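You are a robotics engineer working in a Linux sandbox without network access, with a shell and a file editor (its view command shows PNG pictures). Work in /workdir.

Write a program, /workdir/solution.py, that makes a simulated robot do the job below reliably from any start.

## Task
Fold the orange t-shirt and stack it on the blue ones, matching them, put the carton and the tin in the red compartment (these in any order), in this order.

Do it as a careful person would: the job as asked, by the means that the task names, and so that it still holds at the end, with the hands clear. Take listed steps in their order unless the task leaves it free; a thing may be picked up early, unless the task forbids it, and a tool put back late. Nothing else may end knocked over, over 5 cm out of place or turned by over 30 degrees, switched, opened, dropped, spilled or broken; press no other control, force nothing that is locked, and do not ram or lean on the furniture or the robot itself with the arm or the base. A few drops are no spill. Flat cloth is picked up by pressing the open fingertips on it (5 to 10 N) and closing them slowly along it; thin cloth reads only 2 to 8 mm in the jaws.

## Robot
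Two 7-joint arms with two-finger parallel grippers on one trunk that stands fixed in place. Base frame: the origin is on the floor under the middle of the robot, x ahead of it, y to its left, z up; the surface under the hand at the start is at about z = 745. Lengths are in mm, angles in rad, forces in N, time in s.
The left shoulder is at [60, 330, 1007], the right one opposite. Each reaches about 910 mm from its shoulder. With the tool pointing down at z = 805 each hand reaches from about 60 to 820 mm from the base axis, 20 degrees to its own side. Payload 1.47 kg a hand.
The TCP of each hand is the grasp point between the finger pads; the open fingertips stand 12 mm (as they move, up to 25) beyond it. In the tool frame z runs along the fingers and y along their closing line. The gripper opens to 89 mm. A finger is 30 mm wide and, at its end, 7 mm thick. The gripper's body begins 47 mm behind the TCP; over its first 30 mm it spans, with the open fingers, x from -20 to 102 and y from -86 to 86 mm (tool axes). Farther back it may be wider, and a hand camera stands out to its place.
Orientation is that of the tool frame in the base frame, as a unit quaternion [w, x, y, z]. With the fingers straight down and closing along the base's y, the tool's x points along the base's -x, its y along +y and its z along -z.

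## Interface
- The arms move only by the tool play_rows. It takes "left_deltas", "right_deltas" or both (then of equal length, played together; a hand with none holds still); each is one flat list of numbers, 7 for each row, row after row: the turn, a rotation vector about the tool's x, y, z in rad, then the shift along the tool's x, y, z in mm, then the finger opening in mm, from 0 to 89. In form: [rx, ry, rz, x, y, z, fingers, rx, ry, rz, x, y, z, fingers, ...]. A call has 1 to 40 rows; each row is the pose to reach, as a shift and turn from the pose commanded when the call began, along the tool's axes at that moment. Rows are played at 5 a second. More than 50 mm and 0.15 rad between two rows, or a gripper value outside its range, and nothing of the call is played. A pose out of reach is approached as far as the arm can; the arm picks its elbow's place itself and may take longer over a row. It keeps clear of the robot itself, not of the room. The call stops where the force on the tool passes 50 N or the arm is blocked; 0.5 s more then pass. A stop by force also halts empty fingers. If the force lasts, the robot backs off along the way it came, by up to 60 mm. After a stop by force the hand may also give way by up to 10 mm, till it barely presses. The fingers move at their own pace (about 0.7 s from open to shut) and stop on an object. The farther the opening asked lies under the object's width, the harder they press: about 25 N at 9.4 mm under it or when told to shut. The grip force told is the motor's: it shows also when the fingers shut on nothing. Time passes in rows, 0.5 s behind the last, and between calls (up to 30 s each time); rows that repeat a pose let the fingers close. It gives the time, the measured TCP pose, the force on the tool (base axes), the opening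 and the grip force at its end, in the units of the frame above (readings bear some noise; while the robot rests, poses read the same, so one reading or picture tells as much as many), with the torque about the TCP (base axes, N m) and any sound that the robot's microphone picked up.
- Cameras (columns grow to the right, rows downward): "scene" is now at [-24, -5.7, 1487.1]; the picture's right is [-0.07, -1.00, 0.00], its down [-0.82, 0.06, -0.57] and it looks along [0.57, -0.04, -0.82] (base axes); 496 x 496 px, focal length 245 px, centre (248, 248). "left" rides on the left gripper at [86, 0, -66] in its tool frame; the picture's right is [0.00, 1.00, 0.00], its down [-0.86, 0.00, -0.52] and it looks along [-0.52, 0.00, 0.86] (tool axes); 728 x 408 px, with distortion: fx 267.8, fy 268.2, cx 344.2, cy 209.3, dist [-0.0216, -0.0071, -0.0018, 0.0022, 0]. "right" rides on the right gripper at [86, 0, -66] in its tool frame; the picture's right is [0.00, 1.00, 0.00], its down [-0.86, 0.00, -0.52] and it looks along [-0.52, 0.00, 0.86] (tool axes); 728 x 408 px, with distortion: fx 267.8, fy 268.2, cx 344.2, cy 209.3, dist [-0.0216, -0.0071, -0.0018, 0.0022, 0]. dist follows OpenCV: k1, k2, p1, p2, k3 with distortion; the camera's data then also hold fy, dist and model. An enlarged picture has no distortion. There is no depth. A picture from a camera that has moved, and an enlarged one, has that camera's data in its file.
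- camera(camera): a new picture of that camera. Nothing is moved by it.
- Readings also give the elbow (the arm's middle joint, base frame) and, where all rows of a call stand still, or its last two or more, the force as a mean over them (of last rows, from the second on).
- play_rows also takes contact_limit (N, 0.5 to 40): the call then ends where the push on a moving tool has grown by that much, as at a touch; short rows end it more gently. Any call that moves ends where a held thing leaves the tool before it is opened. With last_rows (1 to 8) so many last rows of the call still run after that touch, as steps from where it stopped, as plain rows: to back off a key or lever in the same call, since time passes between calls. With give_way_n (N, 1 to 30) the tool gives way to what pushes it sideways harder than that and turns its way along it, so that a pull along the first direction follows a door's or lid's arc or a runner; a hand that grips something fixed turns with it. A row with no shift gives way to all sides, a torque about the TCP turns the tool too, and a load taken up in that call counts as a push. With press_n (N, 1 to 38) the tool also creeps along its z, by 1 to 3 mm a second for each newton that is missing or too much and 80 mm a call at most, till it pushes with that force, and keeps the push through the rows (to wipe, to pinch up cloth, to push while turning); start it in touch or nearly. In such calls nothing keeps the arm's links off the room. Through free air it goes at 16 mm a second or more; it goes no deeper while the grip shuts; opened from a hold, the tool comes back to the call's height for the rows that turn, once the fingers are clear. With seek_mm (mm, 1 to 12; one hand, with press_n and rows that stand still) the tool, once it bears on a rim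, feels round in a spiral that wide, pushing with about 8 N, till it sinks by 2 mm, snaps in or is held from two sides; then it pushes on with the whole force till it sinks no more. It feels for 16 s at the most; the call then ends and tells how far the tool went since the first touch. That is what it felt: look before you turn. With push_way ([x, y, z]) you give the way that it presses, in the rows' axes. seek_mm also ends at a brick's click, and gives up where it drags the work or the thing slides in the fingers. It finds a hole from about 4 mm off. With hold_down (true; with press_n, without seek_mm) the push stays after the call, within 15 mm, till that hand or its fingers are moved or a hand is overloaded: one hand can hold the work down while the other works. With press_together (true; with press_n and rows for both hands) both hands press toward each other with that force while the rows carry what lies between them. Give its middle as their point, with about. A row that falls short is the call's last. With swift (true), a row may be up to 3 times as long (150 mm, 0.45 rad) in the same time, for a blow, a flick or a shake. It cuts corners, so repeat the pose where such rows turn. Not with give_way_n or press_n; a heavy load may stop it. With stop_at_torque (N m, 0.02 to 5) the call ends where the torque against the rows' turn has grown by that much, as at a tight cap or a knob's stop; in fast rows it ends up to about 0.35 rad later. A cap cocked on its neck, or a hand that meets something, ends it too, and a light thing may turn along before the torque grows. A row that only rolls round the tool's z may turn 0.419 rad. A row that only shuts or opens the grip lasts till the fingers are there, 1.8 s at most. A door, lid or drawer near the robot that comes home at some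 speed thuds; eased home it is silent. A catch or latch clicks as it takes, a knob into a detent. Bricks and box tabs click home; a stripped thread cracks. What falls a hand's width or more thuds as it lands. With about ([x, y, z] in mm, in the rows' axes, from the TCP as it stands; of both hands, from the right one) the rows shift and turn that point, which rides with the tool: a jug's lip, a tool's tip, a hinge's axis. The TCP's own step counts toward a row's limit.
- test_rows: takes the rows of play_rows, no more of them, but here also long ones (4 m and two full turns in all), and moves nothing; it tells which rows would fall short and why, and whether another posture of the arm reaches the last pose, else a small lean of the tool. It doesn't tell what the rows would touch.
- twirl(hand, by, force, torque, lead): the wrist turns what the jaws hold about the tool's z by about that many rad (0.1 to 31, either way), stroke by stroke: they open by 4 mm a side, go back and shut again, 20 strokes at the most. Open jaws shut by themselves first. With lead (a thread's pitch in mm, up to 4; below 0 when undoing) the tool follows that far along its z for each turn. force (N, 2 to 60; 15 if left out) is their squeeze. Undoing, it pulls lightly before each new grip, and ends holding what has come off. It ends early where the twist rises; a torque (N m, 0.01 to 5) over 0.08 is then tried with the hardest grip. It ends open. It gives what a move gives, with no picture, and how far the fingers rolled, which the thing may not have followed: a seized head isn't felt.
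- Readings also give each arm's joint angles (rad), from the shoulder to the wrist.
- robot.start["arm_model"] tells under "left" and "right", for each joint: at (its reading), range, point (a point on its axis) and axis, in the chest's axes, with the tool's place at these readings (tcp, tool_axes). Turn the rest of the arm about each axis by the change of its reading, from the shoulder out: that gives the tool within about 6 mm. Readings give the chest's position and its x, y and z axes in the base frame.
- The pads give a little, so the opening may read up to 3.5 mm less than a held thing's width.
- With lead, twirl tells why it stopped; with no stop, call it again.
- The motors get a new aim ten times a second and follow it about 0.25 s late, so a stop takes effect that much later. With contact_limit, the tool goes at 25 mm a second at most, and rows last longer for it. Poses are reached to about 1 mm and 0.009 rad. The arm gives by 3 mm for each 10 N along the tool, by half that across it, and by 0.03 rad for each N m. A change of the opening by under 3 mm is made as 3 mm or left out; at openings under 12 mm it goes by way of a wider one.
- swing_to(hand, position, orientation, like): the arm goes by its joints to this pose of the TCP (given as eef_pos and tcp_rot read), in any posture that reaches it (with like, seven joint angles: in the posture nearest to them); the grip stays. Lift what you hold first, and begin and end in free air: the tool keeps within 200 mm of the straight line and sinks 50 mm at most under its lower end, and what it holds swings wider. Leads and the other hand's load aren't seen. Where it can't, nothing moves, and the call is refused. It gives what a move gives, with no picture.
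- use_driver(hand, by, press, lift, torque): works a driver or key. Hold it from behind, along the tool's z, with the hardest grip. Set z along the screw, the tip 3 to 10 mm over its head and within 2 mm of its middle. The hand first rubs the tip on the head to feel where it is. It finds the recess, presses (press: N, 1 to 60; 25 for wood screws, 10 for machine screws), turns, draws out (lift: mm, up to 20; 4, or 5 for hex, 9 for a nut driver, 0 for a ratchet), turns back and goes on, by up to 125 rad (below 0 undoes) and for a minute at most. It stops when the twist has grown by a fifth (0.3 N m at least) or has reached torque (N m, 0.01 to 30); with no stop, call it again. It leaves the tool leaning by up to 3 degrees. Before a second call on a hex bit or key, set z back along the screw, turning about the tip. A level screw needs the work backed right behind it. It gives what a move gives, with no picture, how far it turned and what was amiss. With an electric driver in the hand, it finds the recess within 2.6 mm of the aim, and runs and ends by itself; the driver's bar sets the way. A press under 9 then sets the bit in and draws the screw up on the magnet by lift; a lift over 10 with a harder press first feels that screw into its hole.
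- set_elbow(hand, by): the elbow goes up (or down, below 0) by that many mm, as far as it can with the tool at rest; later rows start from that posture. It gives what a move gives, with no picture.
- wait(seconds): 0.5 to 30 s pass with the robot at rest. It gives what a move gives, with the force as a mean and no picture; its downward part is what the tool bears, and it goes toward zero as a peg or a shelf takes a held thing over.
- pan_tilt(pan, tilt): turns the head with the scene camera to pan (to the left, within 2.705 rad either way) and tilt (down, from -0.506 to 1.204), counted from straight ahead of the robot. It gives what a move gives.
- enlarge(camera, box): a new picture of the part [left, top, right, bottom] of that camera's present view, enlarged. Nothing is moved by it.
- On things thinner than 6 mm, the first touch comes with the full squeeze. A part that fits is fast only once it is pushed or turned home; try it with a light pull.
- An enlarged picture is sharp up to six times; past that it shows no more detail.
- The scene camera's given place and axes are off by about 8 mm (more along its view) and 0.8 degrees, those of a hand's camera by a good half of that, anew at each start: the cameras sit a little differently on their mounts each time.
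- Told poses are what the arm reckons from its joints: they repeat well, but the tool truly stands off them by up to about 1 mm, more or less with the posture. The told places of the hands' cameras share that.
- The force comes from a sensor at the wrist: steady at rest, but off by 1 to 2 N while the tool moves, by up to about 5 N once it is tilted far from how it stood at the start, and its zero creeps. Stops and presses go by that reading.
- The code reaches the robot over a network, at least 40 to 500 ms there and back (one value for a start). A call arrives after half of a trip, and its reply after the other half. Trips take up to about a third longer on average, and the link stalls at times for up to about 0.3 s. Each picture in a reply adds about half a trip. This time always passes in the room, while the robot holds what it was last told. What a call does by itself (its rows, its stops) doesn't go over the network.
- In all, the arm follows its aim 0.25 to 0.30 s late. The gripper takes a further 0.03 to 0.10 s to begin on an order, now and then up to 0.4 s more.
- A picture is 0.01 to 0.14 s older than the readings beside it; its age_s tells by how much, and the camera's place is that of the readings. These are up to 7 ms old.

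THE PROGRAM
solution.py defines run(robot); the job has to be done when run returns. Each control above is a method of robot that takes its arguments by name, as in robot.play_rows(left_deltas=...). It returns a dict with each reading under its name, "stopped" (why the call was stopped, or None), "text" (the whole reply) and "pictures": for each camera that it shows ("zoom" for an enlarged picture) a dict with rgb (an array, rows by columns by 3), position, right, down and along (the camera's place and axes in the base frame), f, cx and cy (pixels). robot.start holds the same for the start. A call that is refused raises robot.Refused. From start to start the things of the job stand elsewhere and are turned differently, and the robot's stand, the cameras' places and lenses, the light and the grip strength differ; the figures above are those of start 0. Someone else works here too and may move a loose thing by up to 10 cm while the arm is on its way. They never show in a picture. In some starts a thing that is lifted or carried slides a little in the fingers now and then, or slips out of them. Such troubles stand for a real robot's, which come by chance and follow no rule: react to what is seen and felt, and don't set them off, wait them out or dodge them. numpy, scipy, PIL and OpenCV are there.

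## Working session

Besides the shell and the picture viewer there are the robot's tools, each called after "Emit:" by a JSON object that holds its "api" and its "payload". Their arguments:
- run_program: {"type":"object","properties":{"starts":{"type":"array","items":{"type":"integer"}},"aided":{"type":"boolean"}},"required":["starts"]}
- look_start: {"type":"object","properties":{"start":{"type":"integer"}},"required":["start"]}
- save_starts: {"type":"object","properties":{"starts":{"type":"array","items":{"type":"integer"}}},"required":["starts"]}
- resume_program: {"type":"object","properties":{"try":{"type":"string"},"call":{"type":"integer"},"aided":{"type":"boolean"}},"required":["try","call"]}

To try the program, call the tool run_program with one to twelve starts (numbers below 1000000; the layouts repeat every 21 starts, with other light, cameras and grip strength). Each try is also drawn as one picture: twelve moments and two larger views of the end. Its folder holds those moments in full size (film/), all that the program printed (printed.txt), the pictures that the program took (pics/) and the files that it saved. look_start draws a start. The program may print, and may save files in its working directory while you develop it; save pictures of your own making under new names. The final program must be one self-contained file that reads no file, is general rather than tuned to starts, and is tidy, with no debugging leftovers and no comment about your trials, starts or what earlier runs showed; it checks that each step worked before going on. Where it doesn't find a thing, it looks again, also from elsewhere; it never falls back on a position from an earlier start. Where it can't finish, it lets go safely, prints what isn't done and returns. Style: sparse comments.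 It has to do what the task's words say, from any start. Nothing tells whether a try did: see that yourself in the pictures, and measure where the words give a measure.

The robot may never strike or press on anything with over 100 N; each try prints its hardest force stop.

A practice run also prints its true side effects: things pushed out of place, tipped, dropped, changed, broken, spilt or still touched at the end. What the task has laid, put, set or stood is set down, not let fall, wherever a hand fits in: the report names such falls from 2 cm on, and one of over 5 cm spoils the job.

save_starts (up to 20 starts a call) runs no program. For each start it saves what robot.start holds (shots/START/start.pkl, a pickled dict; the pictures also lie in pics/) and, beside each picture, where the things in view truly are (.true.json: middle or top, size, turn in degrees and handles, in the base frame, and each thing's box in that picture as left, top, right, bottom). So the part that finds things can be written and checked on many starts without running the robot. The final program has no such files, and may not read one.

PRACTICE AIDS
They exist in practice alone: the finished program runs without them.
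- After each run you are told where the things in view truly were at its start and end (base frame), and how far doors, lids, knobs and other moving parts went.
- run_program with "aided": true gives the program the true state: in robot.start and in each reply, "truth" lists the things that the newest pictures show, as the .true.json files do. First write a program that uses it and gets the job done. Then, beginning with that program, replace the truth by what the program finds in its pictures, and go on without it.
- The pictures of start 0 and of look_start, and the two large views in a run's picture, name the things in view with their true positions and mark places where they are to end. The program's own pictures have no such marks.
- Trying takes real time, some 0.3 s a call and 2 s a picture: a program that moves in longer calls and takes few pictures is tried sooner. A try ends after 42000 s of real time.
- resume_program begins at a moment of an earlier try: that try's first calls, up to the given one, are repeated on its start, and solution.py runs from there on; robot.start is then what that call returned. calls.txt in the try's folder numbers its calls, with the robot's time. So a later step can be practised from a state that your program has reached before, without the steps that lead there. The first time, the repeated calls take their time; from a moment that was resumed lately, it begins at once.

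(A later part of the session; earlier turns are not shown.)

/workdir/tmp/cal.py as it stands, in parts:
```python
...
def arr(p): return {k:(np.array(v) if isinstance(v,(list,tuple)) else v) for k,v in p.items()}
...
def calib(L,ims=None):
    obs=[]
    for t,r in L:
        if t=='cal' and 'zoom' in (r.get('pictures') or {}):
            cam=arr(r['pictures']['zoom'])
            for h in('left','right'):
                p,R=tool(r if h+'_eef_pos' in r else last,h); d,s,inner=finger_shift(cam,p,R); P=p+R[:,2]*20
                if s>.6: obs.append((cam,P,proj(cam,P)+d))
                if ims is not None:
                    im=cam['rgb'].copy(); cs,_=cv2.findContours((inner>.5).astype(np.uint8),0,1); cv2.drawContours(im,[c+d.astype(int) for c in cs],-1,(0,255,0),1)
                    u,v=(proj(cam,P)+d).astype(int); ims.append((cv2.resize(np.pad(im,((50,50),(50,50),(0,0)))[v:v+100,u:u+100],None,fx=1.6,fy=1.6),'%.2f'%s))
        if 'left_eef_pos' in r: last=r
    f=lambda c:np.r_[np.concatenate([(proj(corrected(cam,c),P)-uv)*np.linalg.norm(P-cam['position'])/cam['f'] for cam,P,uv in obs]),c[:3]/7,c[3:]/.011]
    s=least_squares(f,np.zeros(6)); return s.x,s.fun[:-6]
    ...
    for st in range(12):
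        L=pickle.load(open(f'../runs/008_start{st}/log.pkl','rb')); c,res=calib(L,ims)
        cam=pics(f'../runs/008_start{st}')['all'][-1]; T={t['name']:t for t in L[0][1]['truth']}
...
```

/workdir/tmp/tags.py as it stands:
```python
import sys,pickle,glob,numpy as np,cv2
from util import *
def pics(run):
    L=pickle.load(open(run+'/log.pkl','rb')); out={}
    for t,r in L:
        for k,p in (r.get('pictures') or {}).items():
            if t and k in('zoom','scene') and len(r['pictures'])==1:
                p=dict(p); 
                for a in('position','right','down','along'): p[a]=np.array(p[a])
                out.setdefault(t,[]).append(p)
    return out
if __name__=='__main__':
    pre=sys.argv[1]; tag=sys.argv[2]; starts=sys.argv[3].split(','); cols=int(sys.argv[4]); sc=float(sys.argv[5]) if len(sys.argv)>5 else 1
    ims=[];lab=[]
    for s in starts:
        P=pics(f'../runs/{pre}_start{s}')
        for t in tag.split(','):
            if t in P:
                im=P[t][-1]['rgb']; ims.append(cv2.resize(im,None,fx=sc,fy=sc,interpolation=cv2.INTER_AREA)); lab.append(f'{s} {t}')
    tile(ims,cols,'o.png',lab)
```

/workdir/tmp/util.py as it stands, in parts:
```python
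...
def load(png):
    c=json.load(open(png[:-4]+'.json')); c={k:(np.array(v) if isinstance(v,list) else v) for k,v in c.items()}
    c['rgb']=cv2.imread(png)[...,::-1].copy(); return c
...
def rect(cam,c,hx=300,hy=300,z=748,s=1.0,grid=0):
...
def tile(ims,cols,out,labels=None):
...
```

View /workdir/tmp/o.png

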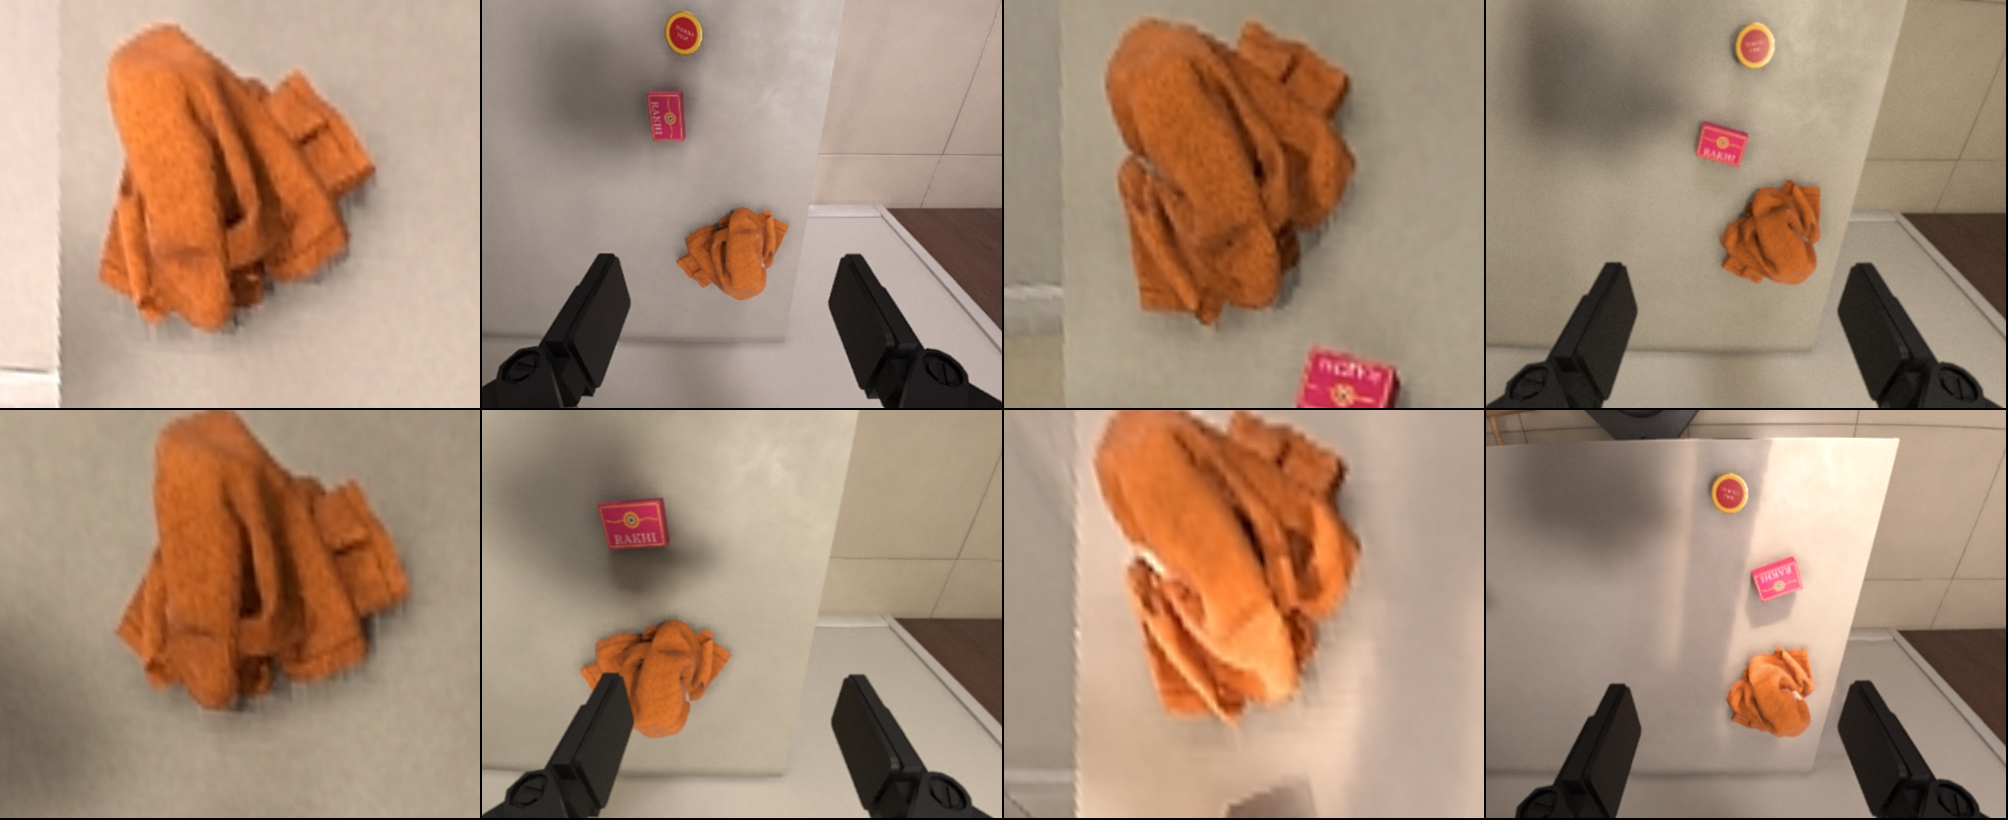

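```bash
cd /workdir/tmp; sed -i 's/u,v=(proj(cam,P)+d).astype(int);/u,v=np.clip((proj(cam,P)+d).astype(int),0,495);/' cal.py; python cal.py && python tags.py 008 cal 0,5,6,11 4 0.7 && cp o.png o1.png && python cal.py >/dev/null && python -c "
import cv2,numpy as np
a=cv2.imread('o.png');b=cv2.imread('o1.png');b=np.pad(b,((0,0),(0,a.shape[1]-b.shape[1]),(0,0)));cv2.imwrite('o.png',np.vstack([a,b]))"
```

```text
0 [ 2.2 -4.7  2.2] [-0.65 -0.15  0.21] res 0.3 4 [[-11, 17, -12, 7], [3, -1, -8, -4]]
1 [ 1.9 -3.8 -8.4] [ 0.55  0.57 -0.74] res 0.4 8 [[22, -12, 6, 6], [-7, 0, -4, 0]]
2 [-2.1 -3.9  8.6] [ 0.23 -0.32 -0.28] res 1.0 6 [[-12, 7, -19, -4], [-3, -3, -8, -2]]
3 [ 6.  -3.6 -1.8] [ 1.05 -0.14 -0.57] res 1.1 8 [[8, -11, -15, -7], [1, 2, -5, -1]]
4 [-2.7 -1.2 -1.2] [-0.15  0.43  0.1 ] res 0.2 4 [[16, -4, 5, 0], [4, -2, -7, -4]]
5 [-5.   3.3  0.1] [0.22 0.41 0.44] res 0.4 4 [[13, -16, 6, -15], [2, -1, -8, -7]]
6 [ 9.   1.1 -5.4] [0.25 0.04 0.39] res 0.6 4 [[-1, -17, 11, -11], [5, -3, 15, -5]]
7 [-16.    8.5  12.9] [0.4  0.56 0.6 ] res 0.9 8 [[18, -21, -9, -32], [3, -2, -28, -8]]
8 [ 3.   0.6 -1.1] [0.04 0.01 0.36] res 0.2 4 [[-4, -6, -30, -5], [1, 0, 1, -14]]
9 [-4.9  3.7  4.9] [-0.42  0.91  0.28] res 1.4 8 [[19, -5, 6, 26], [2, -2, -15, 25]]
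10 [-5.9 -0.6  1.9] [-0.05  0.16 -0.41] res 0.5 4 [[16, 4, 2, -20], [5, -2, -12, -14]]
11 [ 6.5  4.5 -5.9] [ 0.66  0.13 -0.07] res 0.5 4 [[9, -19, -37, -17], [4, 0, -34, -5]]
```

View /workdir/tmp/o.png

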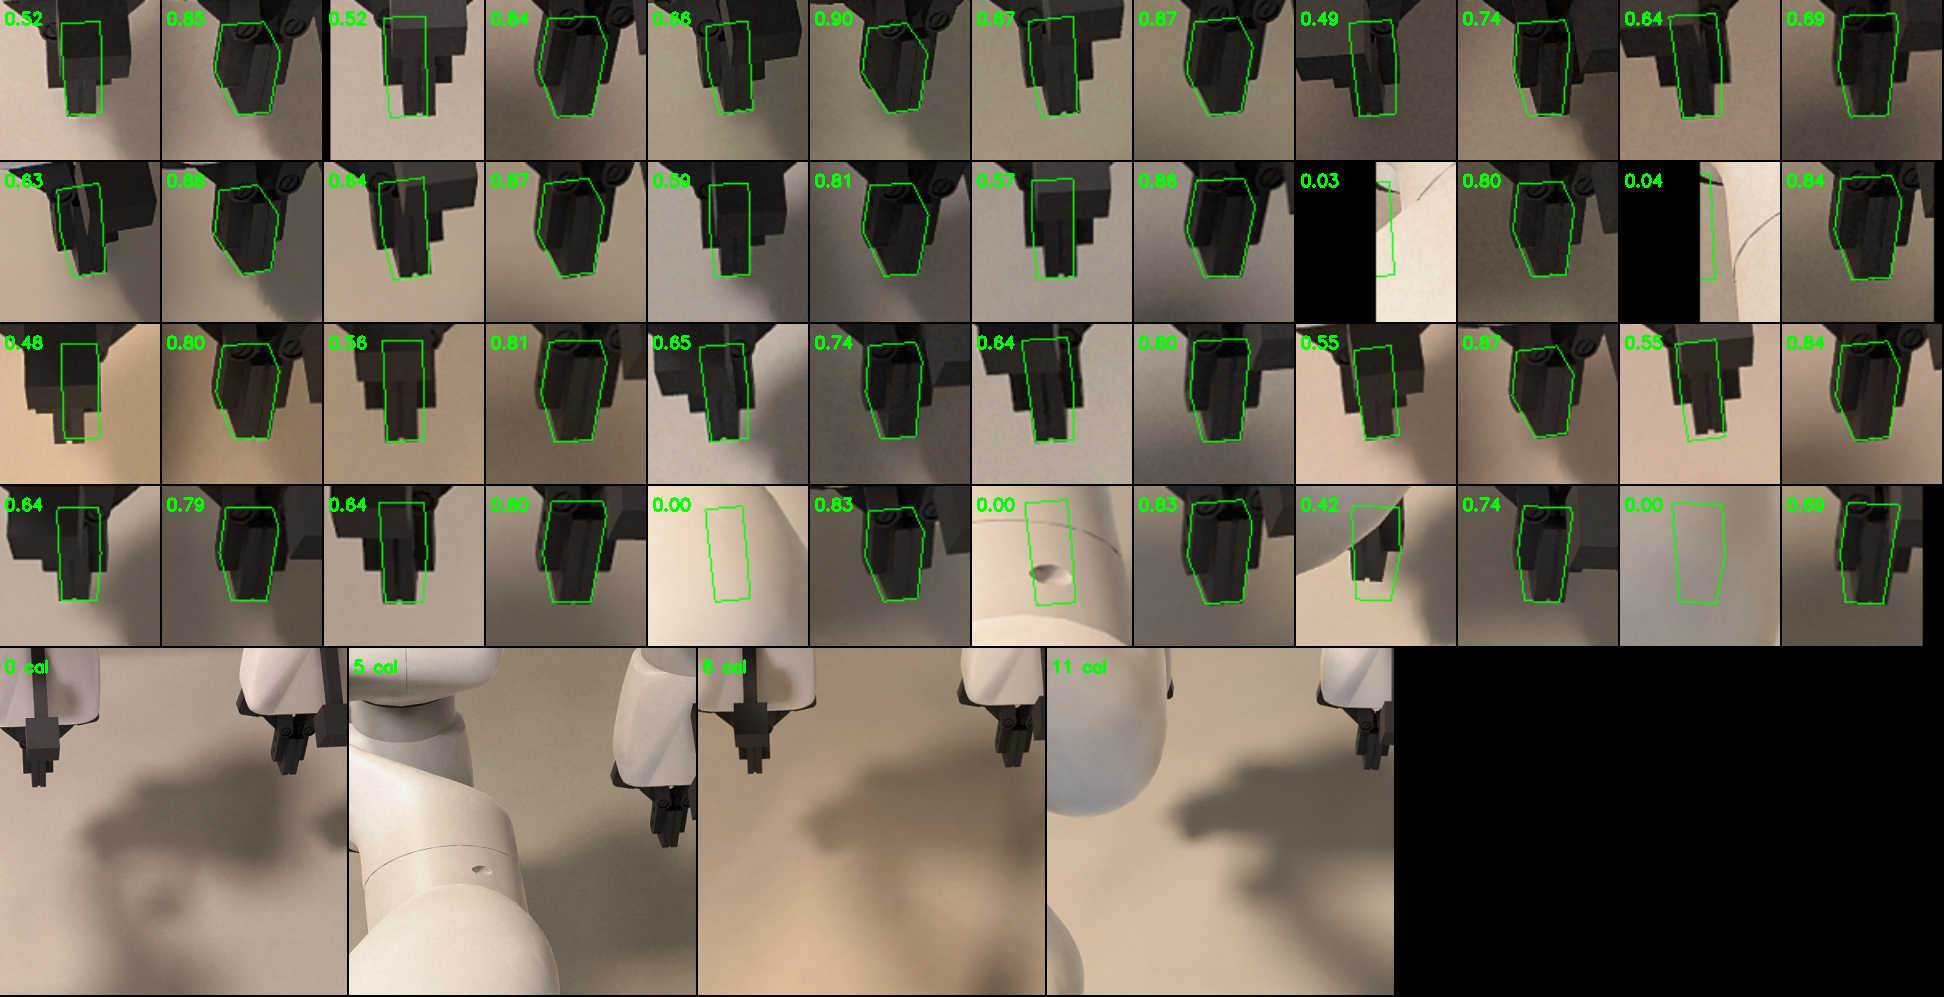

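```bash
cd /workdir/tmp; cat > col.py <<'E'
from cal import *
import matplotlib; matplotlib.use('Agg'); import matplotlib.pyplot as plt
fig,ax=plt.subplots(3,4,figsize=(16,11))
for st in range(12):
    P=pics(f'../runs/008_start{st}'); a=ax.flat[st]
    ims=[rect(P['all'][-1],(500,-150),330,600,750,.7),rect(P['fold1'][-1],(450,-150),300,300,750,.7)]
    px=np.vstack([cv2.GaussianBlur(i,(0,0),1).reshape(-1,3) for i in ims]).astype(float)+2
    g=np.median(rect(P['all'][-1],(550,-150),150,200,750,.5).reshape(-1,3),0); px=px[px.max(1)>30]/g
    a.hist2d(px[:,1]/px[:,0],px[:,2]/px[:,0],bins=140,range=[[0,1.4],[0,1.4]],norm=matplotlib.colors.LogNorm()); a.set_title(f'{st} {g}'); a.grid()
plt.tight_layout(); plt.savefig('o.png',dpi=90)
E
python col.py 2>&1 | tail -3
```

```text
    import matplotlib; matplotlib.use('Agg'); import matplotlib.pyplot as plt
    ^^^^^^^^^^^^^^^^^
ModuleNotFoundError: No module named 'matplotlib'
```

View /workdir/tmp/o.png

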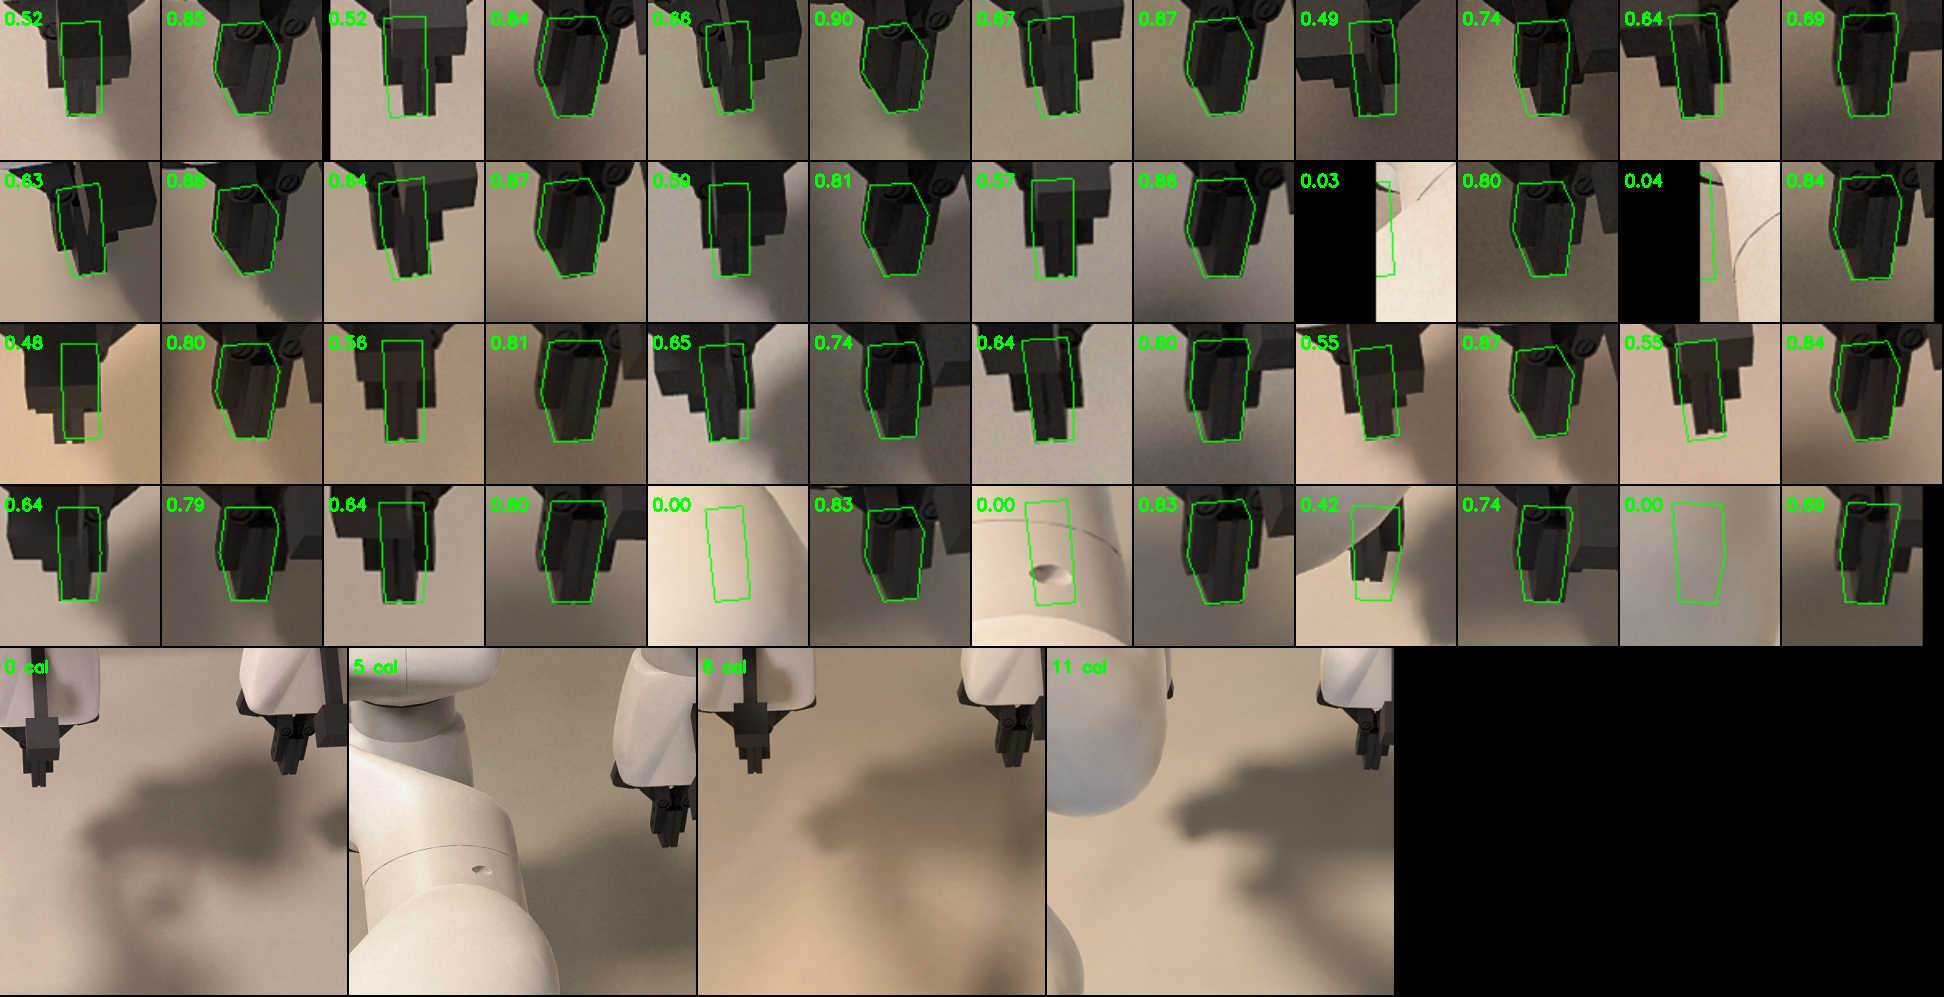

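```bash
cd /workdir/tmp; cat > col.py <<'E'
from cal import *
out=[]
for st in range(12):
    P=pics(f'../runs/008_start{st}')
    ims=[rect(P['all'][-1],(500,-150),330,600,750,.7),rect(P['fold1'][-1],(450,-150),300,300,750,.7)]
    px=np.vstack([cv2.GaussianBlur(i,(0,0),1).reshape(-1,3) for i in ims]).astype(float)+2
    g=np.median(rect(P['all'][-1],(550,-150),150,200,750,.5).reshape(-1,3),0); px=px[px.max(1)>30]/g
    H=np.histogram2d(px[:,2]/px[:,0],px[:,1]/px[:,0],bins=140,range=[[0,1.4],[0,1.4]])[0]
    im=cv2.resize(cv2.applyColorMap(np.clip(np.log1p(H)*36,0,255).astype(np.uint8),cv2.COLORMAP_TURBO),None,fx=2,fy=2,interpolation=0)[...,::-1].copy()
    im[::40,::4]=255; im[::4,::40]=255; out.append(im); print(g,end='')
tile(out,6,'o.png')
E
python col.py
```

```text
[194. 174. 158.][157. 145. 124.][148. 129. 110.][184. 164. 142.][164. 152. 141.][163. 148. 128.][186. 159. 131.][178. 165. 151.][206. 179. 157.][175. 158. 143.][179. 161. 140.][192. 172. 147.]
```

View /workdir/tmp/o.png

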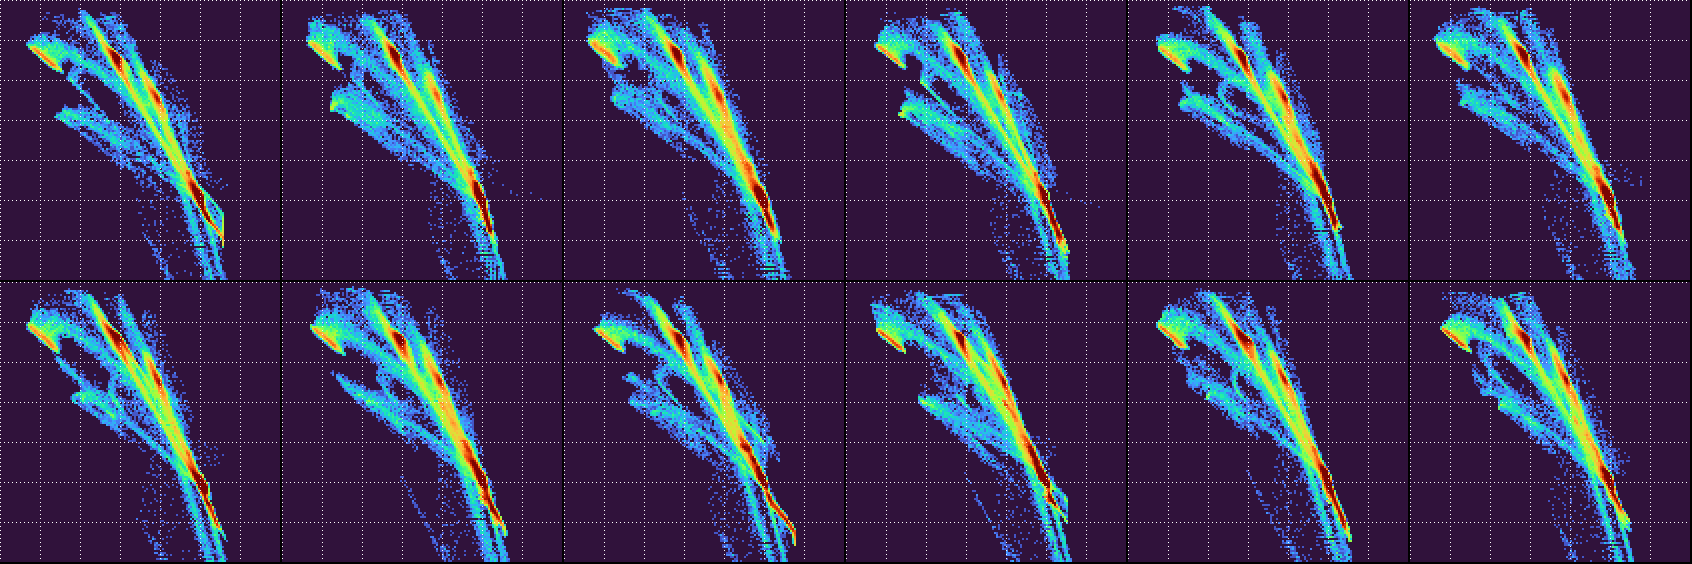

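```bash
cd /workdir; mkdir -p src; cat > src/a_geom.py <<'E'
"""Fold the orange t-shirt, stack it on the blue pile, then put the carton and the tin in the red compartment."""
import cv2
import numpy as np
from scipy.ndimage import binary_fill_holes, gaussian_filter1d
from scipy.optimize import least_squares
from scipy.spatial.transform import Rotation

PI = np.pi
HANDS = ("left", "right")
SIDE = {"left": 1, "right": -1}
SHOULDER = {h: np.array([60.0, 330.0 * SIDE[h], 1007.0]) for h in HANDS}
DOWN = np.diag([-1.0, 1.0, -1.0])
TABLE = 745.0
TIP = 25.0


class Trouble(Exception):
    pass


def norm(v):
    return np.linalg.norm(v, axis=-1)


def unit(v):
    return np.asarray(v, float) / max(norm(v), 1e-9)


def heading(a):
    return np.array([np.cos(a), np.sin(a)])


def angle(v):
    return np.arctan2(v[1], v[0])


def left_of(v):
    return np.array([-v[1], v[0]])


def wrap(a, period=2 * PI):
    return (a + period / 2) % period - period / 2


class Axes:
    """A frame on the table: v runs along `way`, u to the left of it."""

    def __init__(self, origin, way):
        self.origin, self.v = np.asarray(origin, float), unit(way)
        self.u = left_of(self.v)

    def local(self, points):
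        return (np.asarray(points) - self.origin) @ np.array([self.u, self.v]).T

    def world(self, points):
        return self.origin + np.asarray(points, float) @ np.array([self.u, self.v])

E
cat > src/b_vision.py <<'E'

# ---------------------------------------------------------------- pictures

def project(cam, points):
    d = np.asarray(points, float) - cam["position"]
    depth = np.maximum(d @ cam["along"], 1.0)
    return np.stack([cam["cx"] + cam["f"] * (d @ cam["right"]) / depth,
                     cam["cy"] + cam["f"] * (d @ cam["down"]) / depth], -1)


def corrected(cam, fix):
    turn = Rotation.from_rotvec(fix[3:]).as_matrix()
    axes = {k: turn @ cam[k] for k in ("right", "down", "along")}
    return dict(cam, position=cam["position"] + fix[:3], **axes)


def disc(size):
    return cv2.getStructuringElement(cv2.MORPH_ELLIPSE, (size, size))


class View:
    """A picture redrawn from above on a level plane, 1 mm a pixel."""

    def __init__(self, cam, centre, half, z, white=None):
        self.corner = np.asarray(centre, float) + half
        rows, cols = np.mgrid[:int(2 * half[0]), :int(2 * half[1])]
        plane = np.stack([self.corner[0] - rows, self.corner[1] - cols, np.full(rows.shape, z)], -1)
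        uv = project(cam, plane).astype(np.float32)
        self.rgb = cv2.remap(cam["rgb"], uv[..., 0], uv[..., 1], cv2.INTER_LINEAR)
        soft = cv2.GaussianBlur(self.rgb.astype(np.float32), (0, 0), 1.0) + 2
        if white is None:
            pale = (soft.min(2) > 0.62 * soft.max(2)) & (soft.min(2) > 60) & (soft.max(2) < 245)
            white = np.median(soft[pale], 0) if pale.any() else np.ones(3)
        self.white, self.glare, self.lit = white, soft[..., 0] > 250, soft.max(2) > 22
        r, g, b = np.moveaxis(soft / white, 2, 0)
        self.g, self.b = g / r, b / r

    def colour(self, name):
        g, b = self.g, self.b
        hue = g - 0.42 - 0.58 * b
        return self.lit & {"orange": (b < 0.6) & (hue > -0.11) & ((hue < 0.045) | self.glare),
                           "red": (hue < -0.2) & (b < 0.22 + 0.6 * g),
                           "pink": (hue < -0.2) & (b >= 0.22 + 0.6 * g) & (b < 1.1),
                           "gold": (hue > 0.05) & (b < 0.55),
                           "blue": b > 1.9}[name]

    def blobs(self, mask, close=1, opening=5):
        """Outlines of the patches of a mask, largest first, anticlockwise, a point each mm."""
        mask = cv2.morphologyEx(mask.astype(np.uint8), cv2.MORPH_CLOSE, disc(close))
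        mask = cv2.morphologyEx(mask, cv2.MORPH_OPEN, disc(opening))
        found = cv2.findContours(mask, cv2.RETR_EXTERNAL, cv2.CHAIN_APPROX_NONE)[0]
        found = sorted((c for c in found if cv2.contourArea(c) > 150), key=cv2.contourArea, reverse=True)
        return [even(self.corner - c[:, 0, ::-1]) for c in found]


def even(line):
    line = gaussian_filter1d(line.astype(float), 1.5, axis=0, mode="wrap")
    if cv2.contourArea(line.astype(np.float32), True) < 0:
        line = line[::-1]
    line = np.vstack([line, line[:1]])
    along = np.r_[0, np.cumsum(norm(np.diff(line, axis=0)))]
    steps = np.arange(0, along[-1], 1.0)
    return np.stack([np.interp(steps, along, line[:, i]) for i in (0, 1)], -1)


def area(line):
    return cv2.contourArea(line.astype(np.float32))


def middle(line):
    m = cv2.moments(line.astype(np.float32))
    return np.array([m["m10"], m["m01"]]) / m["m00"]

E
cd tmp; cat > vis.py <<'E'
import glob
exec(''.join(open(f).read() for f in sorted(glob.glob('/workdir/src/[abc]_*.py'))))
import pickle
from util import tile
from cal import calib,arr
def shots(run):
    L=pickle.load(open(run+'/log.pkl','rb')); fix,_=calib(L); out={}; T={}
    for t,r in L:
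        for x in r.get('truth',[]): T[x['name']]=x
        if t and 'zoom' in (r.get('pictures') or {}): out[t]=(corrected(arr(r['pictures']['zoom']),fix),dict(T))
    return out
def px(v,P): return np.round((v.corner-np.asarray(P))[...,::-1]).astype(np.int32)
E
cat > t1.py <<'E'
from vis import *
canvas=np.full((500,1400,3),255,np.uint8); ims=[]; S=[]
for st in range(12):
    sh=shots(f'../runs/008_start{st}')
    for tag in('dragged','fold1'):
        cam,T=sh[tag]; s=T['orange t-shirt']; v=View(cam,s['centre'][:2],(260,330),748); c=v.blobs(v.colour('orange'))[0]; n=len(c)
        neck=np.array(s['neck'][:2]); i=np.argmin(norm(c-neck))
        bend=lambda k:norm(c[k%n]-(c[(k-14)%n]+c[(k+14)%n])/2)
        a=max(range(i-80,i-35),key=bend); b=max(range(i+35,i+80),key=bend)
        A=Axes((c[a%n]+c[b%n])/2,left_of(c[b%n]-c[a%n])); loc=A.local(c[np.arange(a-260,b+260)%n])
        print(st,tag,b-a,norm(c[a%n]-c[b%n]).round(),A.local(neck).round(),int(area(c)),end=' | ')
        cv2.polylines(canvas,[np.round(loc*2.5+[700,30]).astype(np.int32)],False,(255,0,0) if tag=='dragged' else (0,0,255),1)
        if tag=='dragged' and st!=9: S.append(A.local(c[np.r_[a-np.arange(90,0,-15),np.round(np.linspace(a,b,9)).astype(int),b+np.arange(15,91,15)]%n]))
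        if st<3: im=v.rgb.copy(); cv2.polylines(im,[px(v,c)],True,(0,255,0)); ims.append(im[::2,::2])
print(np.median(S,0).round().tolist()); print(np.std(S,0).round().tolist())
tile(ims+[canvas],6,'o.png')
E
python t1.py
```

```text
0 dragged 113 105.0 [-1. 11.] 55937 | 0 fold1 116 110.0 [-0. 13.] 109105 | 1 dragged 113 107.0 [-2.  8.] 58527 | 1 fold1 101 92.0 [ 2. 14.] 99610 | 2 dragged 114 108.0 [-1. 11.] 56378 | 2 fold1 102 93.0 [ 5. 17.] 108869 | 3 dragged 111 106.0 [-1.  7.] 55300 | 3 fold1 114 103.0 [ 6. 17.] 87481 | 4 dragged 111 104.0 [-1. 10.] 58801 | 4 fold1 103 93.0 [ 6. 17.] 105127 | 5 dragged 112 105.0 [-4. 10.] 54568 | 5 fold1 108 102.0 [-2. 12.] 107555 | 6 dragged 115 109.0 [-1. 10.] 57745 | 6 fold1 107 100.0 [ 1. 14.] 99711 | 7 dragged 113 107.0 [-4.  9.] 55195 | 7 fold1 109 103.0 [-2. 13.] 104236 | 8 dragged 113 107.0 [-0.  8.] 55863 | 8 fold1 107 101.0 [-5. 10.] 92706 | 9 dragged 118 115.0 [-2.  0.] 49324 | 9 fold1 113 108.0 [-2. 13.] 114103 | 10 dragged 112 105.0 [-5.  7.] 59863 | 10 fold1 109 103.0 [-0. 14.] 101805 | 11 dragged 114 107.0 [ 0. 15.] 57747 | 11 fold1 108 98.0 [ 3. 18.] 83628 | [[126.0, 36.0], [116.0, 40.0], [103.0, 32.0], [90.0, 25.0], [78.0, 17.0], [65.0, 9.0], [53.0, 0.0], [42.0, 7.0], [28.0, 11.0], [14.0, 14.0], [0.0, 14.0], [-14.0, 13.0], [-28.0, 11.0], [-42.0, 8.0], [-53.0, -0.0], [-66.0, 7.0], [-79.0, 14.0], [-93.0, 18.0], [-107.0, 22.0], [-121.0, 28.0], [-135.0, 35.0]]
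[[4.0, 10.0], [2.0, 6.0], [1.0, 2.0], [1.0, 1.0], [1.0, 1.0], [1.0, 1.0], [1.0, 0.0], [1.0, 0.0], [0.0, 0.0], [0.0, 1.0], [0.0, 1.0], [0.0, 1.0], [0.0, 1.0], [1.0, 0.0], [1.0, 0.0], [1.0, 1.0], [1.0, 1.0], [1.0, 1.0], [1.0, 1.0], [1.0, 2.0], [1.0, 2.0]]
```

View /workdir/tmp/o.png

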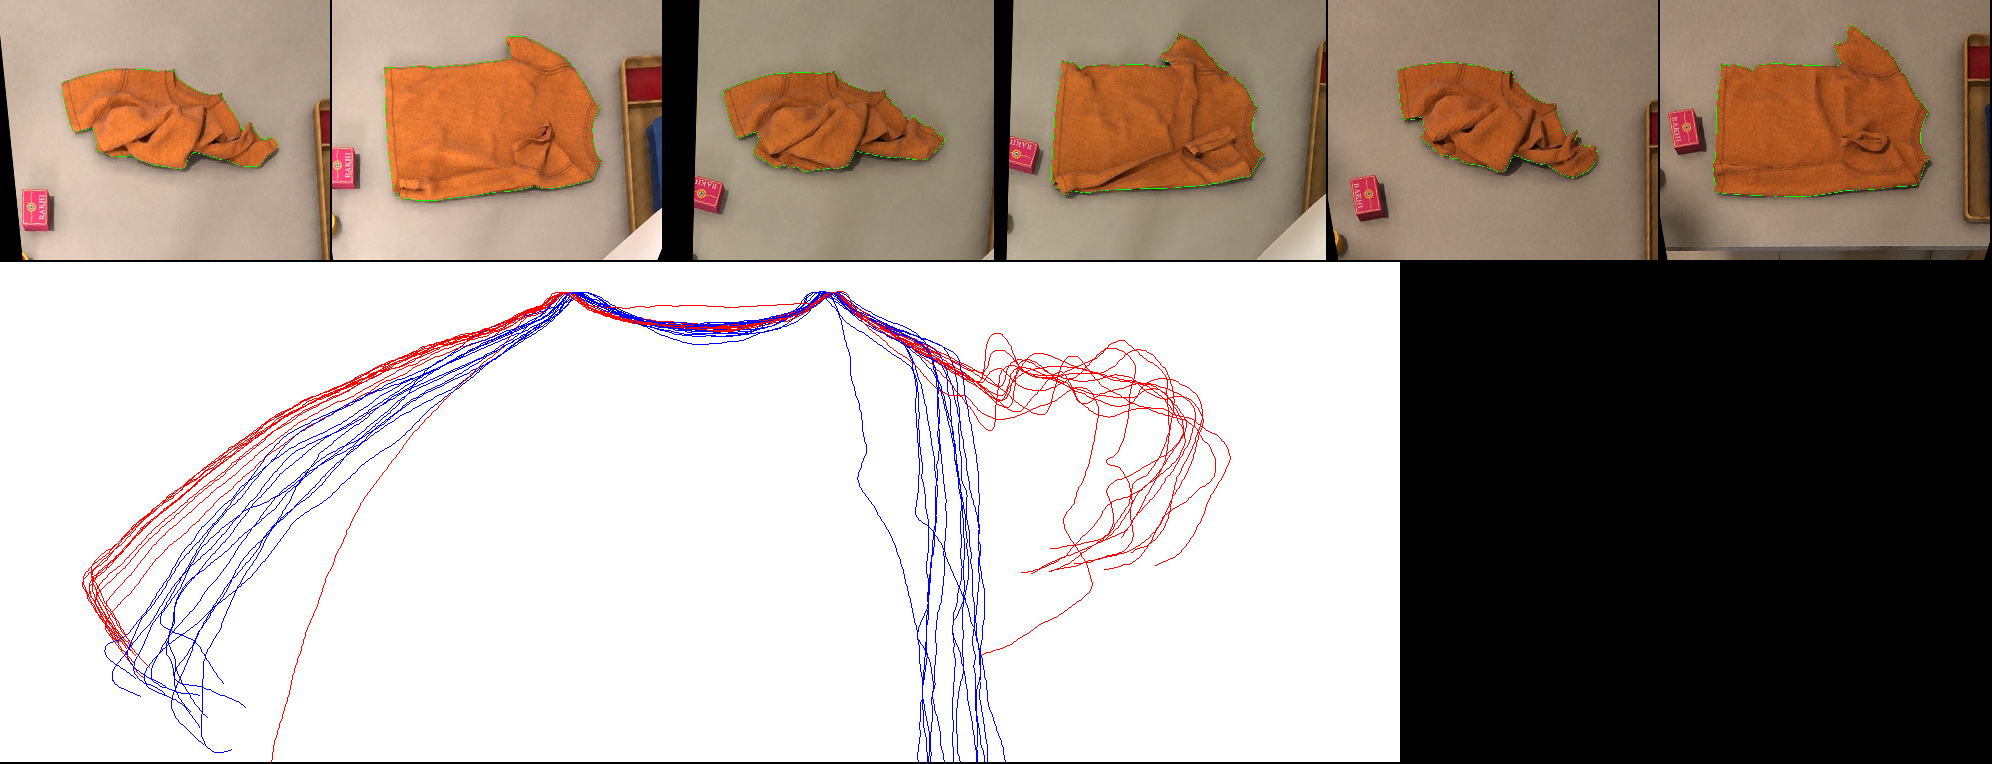

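```bash
cd /workdir; cat > src/c_shapes.py <<'E'

def finger_offset(cam, tip, rot):
    """Where the shut fingertips show in a picture, against where they should; and how well they match."""
    def silhouette(margin, back):
        box = [tip + rot @ [i * (15 + margin), j * (6 + margin), z]
               for i in (-1, 1) for j in (-1, 1) for z in (-back, margin)]
        hull = cv2.convexHull(project(cam, box).astype(np.float32))
        mask = np.zeros(cam["rgb"].shape[:2], np.uint8)
        return cv2.fillConvexPoly(mask, np.round(hull * 16).astype(np.int32), 255, cv2.LINE_AA, 4) / 255

    zone = silhouette(7, 17)
    inner = silhouette(0, 45) * zone
    if not inner.any():
        return np.zeros(2), 0
    kernel = ((zone - inner) / (zone - inner).sum() - inner / inner.sum()).astype(np.float32)
    x, y, w, h = cv2.boundingRect((zone > 0).astype(np.uint8))
    span = int(45 * cam["f"] / norm(tip - cam["position"]))
    grey = np.pad(np.clip(cam["rgb"].max(2), 45, 95).astype(np.float32) / 50, span, mode="edge")
    score = cv2.matchTemplate(grey[y:y + h + 2 * span, x:x + w + 2 * span], kernel[y:y + h, x:x + w], cv2.TM_CCORR)
    row, col = np.unravel_index(score.argmax(), score.shape)
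    return np.array([col - span, row - span], float), score.max()


class Box:
    """The smallest rectangle round an outline, with v along its long sides."""

    def __init__(self, line):
        centre, (a, b), degrees = cv2.minAreaRect(line.astype(np.float32))
        self.centre, self.long, self.short = np.array(centre), max(a, b), min(a, b)
        self.yaw = wrap(np.radians(degrees) + (PI / 2 if b > a else 0), PI)
        self.fill = area(line) / max(a * b, 1)

    def fits(self, long, short, slack):
        return abs(self.long - long) < slack and abs(self.short - short) < slack


def share(view, line, colour):
    inside = np.zeros(view.g.shape, np.uint8)
    cv2.fillPoly(inside, [np.round((view.corner - line)[:, ::-1]).astype(np.int32)], 1)
    return view.colour(colour)[inside > 0].mean()


def find_felt(view):
    for line in view.blobs(view.colour("red"), 5, 11):
        box = Box(line)
        if 170 < box.long < 290 and 45 < box.short < 110:
            return box


def find_carton(view):
    for line in view.blobs(view.colour("pink"), 11, 7):
        box = Box(line)
        if box.fits(74, 54, 19) and box.fill > 0.7:
            return box


def find_tin(view):
    gold, red = view.colour("gold"), view.colour("red")
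    for line in view.blobs(gold | red, 5, 13):
        box = Box(line)
        if box.fits(53, 50, 17) and share(view, line, "gold") > 0.2:
            return box


COLLAR = np.array([(91, 24), (78, 16), (65, 8), (53, 0), (42, 7), (28, 11), (14, 14), (0, 14)], float)
COLLAR = np.vstack([COLLAR, COLLAR[-2::-1] * (-1, 1)])
LENGTH, HALF_BODY = 430.0, 153.0
CUFF = np.array([212.0, 166.0])
OUTLINE = np.array([(53, 0), (143, 43), (190, 90), (230, 145), (175, 215), (153, 280), (153, 355), (153, 430), (50, 430)])
OUTLINE = np.vstack([OUTLINE, OUTLINE * (-1, 1)])


class Shirt:
    """The shirt's outline as it lies. Its axes start between the collar's points and run to the hem."""

    def __init__(self, view, line):
        self.line, self.area, self.middle = line, area(line), middle(line)
        self.printed = (1 - share(view, line, "orange")) * self.area
        self.misfit, self.points = self.match_collar()
        a, b = self.at(self.points[1]), self.at(self.points[-1])
        self.axes = Axes((a + b) / 2, left_of(b - a))

    def at(self, index):
        return self.line[np.asarray(index) % len(self.line)]

    def inward(self, index, span=10):
        return left_of(unit(self.at(index + span) - self.at(index - span)))

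    def match_collar(self):
        model = COLLAR @ [-1, 1j]
        model = model - model.mean()
        best = []
        for span in range(100, 126, 3):
            steps = np.r_[-45, -30, -15, np.linspace(0, span, 9).round(), span + 15, span + 30, span + 45]
            seen = self.at(np.arange(len(self.line))[:, None] + steps.astype(int)) @ [1, 1j]
            seen -= seen.mean(1, keepdims=True)
            error = (abs(seen) ** 2).sum(1) + (abs(model) ** 2).sum() - 2 * abs(seen @ model.conj())
            i = int(error.argmin())
            best.append((np.sqrt(error[i] / len(model)), i, i + span))
        misfit, a, b = min(best)
        return misfit, {1: a, -1: b}

    def shoulder(self, side, most):
        """The index farthest along a shoulder, from the collar, up to which its edge runs clear."""
        start, way = self.points[side], -side
        slope = unit(self.at(start + way * 45) - self.at(start + way * 10))
        for d in range(45, most + 18):
            step = unit(self.at(start + way * (d + 4)) - self.at(start + way * (d - 4)))
            if step @ slope < 0.75:
                break
        return start + way * (d - 17)

    def hem(self, axes):
        local = axes.local(self.line)
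        return {s: self.line[np.argmax(local @ (0.6 * s, 1))] for s in (1, -1)}

    def square_axes(self):
        hem = self.hem(self.axes)
        return Axes(self.axes.origin, (hem[1] + hem[-1]) / 2 - self.axes.origin)

    def reach(self, axes, side, v, span=4):
        """How far the cloth extends to one side at a place along its length."""
        local = axes.local(self.line)
        near = local[abs(local[:, 1] - v) < span]
        return (side * near[:, 0]).max() if len(near) else 0.0

    def end(self, axes, way, u, span=6):
        local = axes.local(self.line)
        near = local[abs(local[:, 0] - u) < span]
        return way * (way * near[:, 1]).max() if len(near) else np.nan

    def cuff(self, side):
        """The index of the middle of a sleeve's end."""
        tries = self.points[side] - side * np.arange(185, 265)
        bend = norm(self.at(tries) - (self.at(tries - 18) + self.at(tries + 18)) / 2)
        return tries[bend.argmax()] - side * 45

E
cd tmp; cat > t2.py <<'E'
from vis import *
ims=[]
for st in range(12):
    sh=shots(f'../runs/008_start{st}'); o=[]
    for tag in('all','dragged','laid','fold1','fold2'):
        cam,T=sh[tag]; s=T['orange t-shirt']; v=View(cam,s['centre'][:2],(260,330),748); S=Shirt(v,v.blobs(v.colour('orange'))[0])
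        o.append((tag,round(S.misfit,1),int(norm(S.axes.origin-s['neck'][:2])),int(S.printed)))
        if tag=='dragged' or tag=='fold1' and st<6:
            im=v.rgb.copy()
            for sd in(1,-1):
                for i in (S.points[sd],S.shoulder(sd,82),S.cuff(sd)): cv2.circle(im,px(v,S.at(i)).tolist(),6,(0,255,0),2)
                cv2.circle(im,px(v,S.hem(S.axes)[sd]).tolist(),6,(0,0,255),2)
            ims.append(im[::2,::2])
    print(st,*o)
    cam,T=sh['all']; o=[]
    for nm,key,z,f in(('red compartment','top',752,find_felt),('carton','centre',762,find_carton),('tin','centre',762,find_tin)):
        v=View(cam,(480,-100),(330,650),z); b=f(v)
        o.append(None if b is None else ((b.centre-T[nm][key][:2]).round().tolist(),round(b.long),round(b.short),round(np.degrees(wrap(b.yaw-np.radians(T[nm]['yaw']),PI)))))
    print('    ',*o)
tile(ims,6,'o.png')
E
python t2.py
```

```text
0 ('all', np.float64(4.6), 55, 179) ('dragged', np.float64(1.6), 10, 232) ('laid', np.float64(6.0), 183, 86) ('fold1', np.float64(1.2), 13, 65) ('fold2', np.float64(5.9), 338, 55)
     ([1.0, -0.0], 230, 62, 0) ([-6.0, -2.0], 80, 54, 0) None
1 ('all', np.float64(5.1), 104, 184) ('dragged', np.float64(1.6), 8, 209) ('laid', np.float64(5.5), 219, 45) ('fold1', np.float64(2.9), 11, 82) ('fold2', np.float64(5.7), 124, 269)
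     ([-1.0, 1.0], 232, 60, 1) ([-2.0, 2.0], 76, 61, -1) None
2 ('all', np.float64(5.6), 59, 615) ('dragged', np.float64(1.1), 10, 498) ('laid', np.float64(5.6), 191, 179) ('fold1', np.float64(2.8), 15, 38) ('fold2', np.float64(6.1), 287, 303)
     ([3.0, -2.0], 235, 61, 0) ([-5.0, -1.0], 83, 53, 1) None
3 ('all', np.float64(5.7), 148, 259) ('dragged', np.float64(1.2), 6, 125) ('laid', np.float64(5.8), 201, 51) ('fold1', np.float64(3.2), 17, 94) ('fold2', np.float64(5.8), 239, 332)
     ([-1.0, 3.0], 228, 59, 0) ([-3.0, -1.0], 77, 55, 1) None
4 ('all', np.float64(5.4), 54, 236) ('dragged', np.float64(1.9), 9, 334) ('laid', np.float64(5.6), 124, 74) ('fold1', np.float64(2.3), 15, 67) ('fold2', np.float64(5.5), 317, 175)
     ([1.0, -1.0], 230, 58, 1) ([-5.0, -1.0], 79, 58, -1) None
5 ('all', np.float64(4.3), 52, 244) ('dragged', np.float64(1.8), 9, 275) ('laid', np.float64(6.0), 170, 117) ('fold1', np.float64(1.8), 11, 45) ('fold2', np.float64(5.5), 327, 115)
     ([-0.0, -1.0], 232, 60, 0) ([-6.0, -5.0], 72, 61, 1) None
6 ('all', np.float64(4.9), 58, 161) ('dragged', np.float64(1.3), 9, 314) ('laid', np.float64(4.9), 185, 50) ('fold1', np.float64(2.2), 12, 43) ('fold2', np.float64(5.8), 310, 119)
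     ([3.0, -2.0], 232, 60, 1) ([-6.0, -2.0], 75, 57, 1) None
7 ('all', np.float64(5.3), 52, 464) ('dragged', np.float64(1.6), 8, 345) ('laid', np.float64(5.4), 201, 162) ('fold1', np.float64(1.3), 13, 35) ('fold2', np.float64(5.9), 397, 162)
     ([1.0, -1.0], 235, 58, 1) ([-5.0, 1.0], 70, 65, 1) None
8 ('all', np.float64(5.6), 47, 119) ('dragged', np.float64(1.7), 7, 292) ('laid', np.float64(5.6), 129, 29) ('fold1', np.float64(4.5), 98, 48) ('fold2', np.float64(4.9), 336, 43)
     ([-2.0, 2.0], 228, 57, -1) ([-5.0, 1.0], 72, 59, 0) ([213.0, -850.0], 67, 39, -67)
9 ('all', np.float64(5.7), 44, 451) ('dragged', np.float64(5.0), 0, 83) ('laid', np.float64(5.8), 204, 154) ('fold1', np.float64(2.4), 12, 99) ('fold2', np.float64(4.8), 119, 169)
     ([1.0, -1.0], 236, 61, 0) ([-7.0, -1.0], 73, 65, 1) None
10 ('all', np.float64(4.8), 45, 76) ('dragged', np.float64(1.4), 8, 188) ('laid', np.float64(5.9), 202, 41) ('fold1', np.float64(1.2), 13, 120) ('fold2', np.float64(4.2), 406, 42)
     ([3.0, -1.0], 231, 59, 1) ([-8.0, -7.0], 72, 58, 0) None
11 ('all', np.float64(5.8), 167, 479) ('dragged', np.float64(1.6), 14, 229) ('laid', np.float64(5.6), 183, 70) ('fold1', np.float64(2.1), 16, 43) ('fold2', np.float64(2.1), 15, 250)
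     ([2.0, -0.0], 231, 61, 0) ([-1.0, -3.0], 80, 55, 0) None
```

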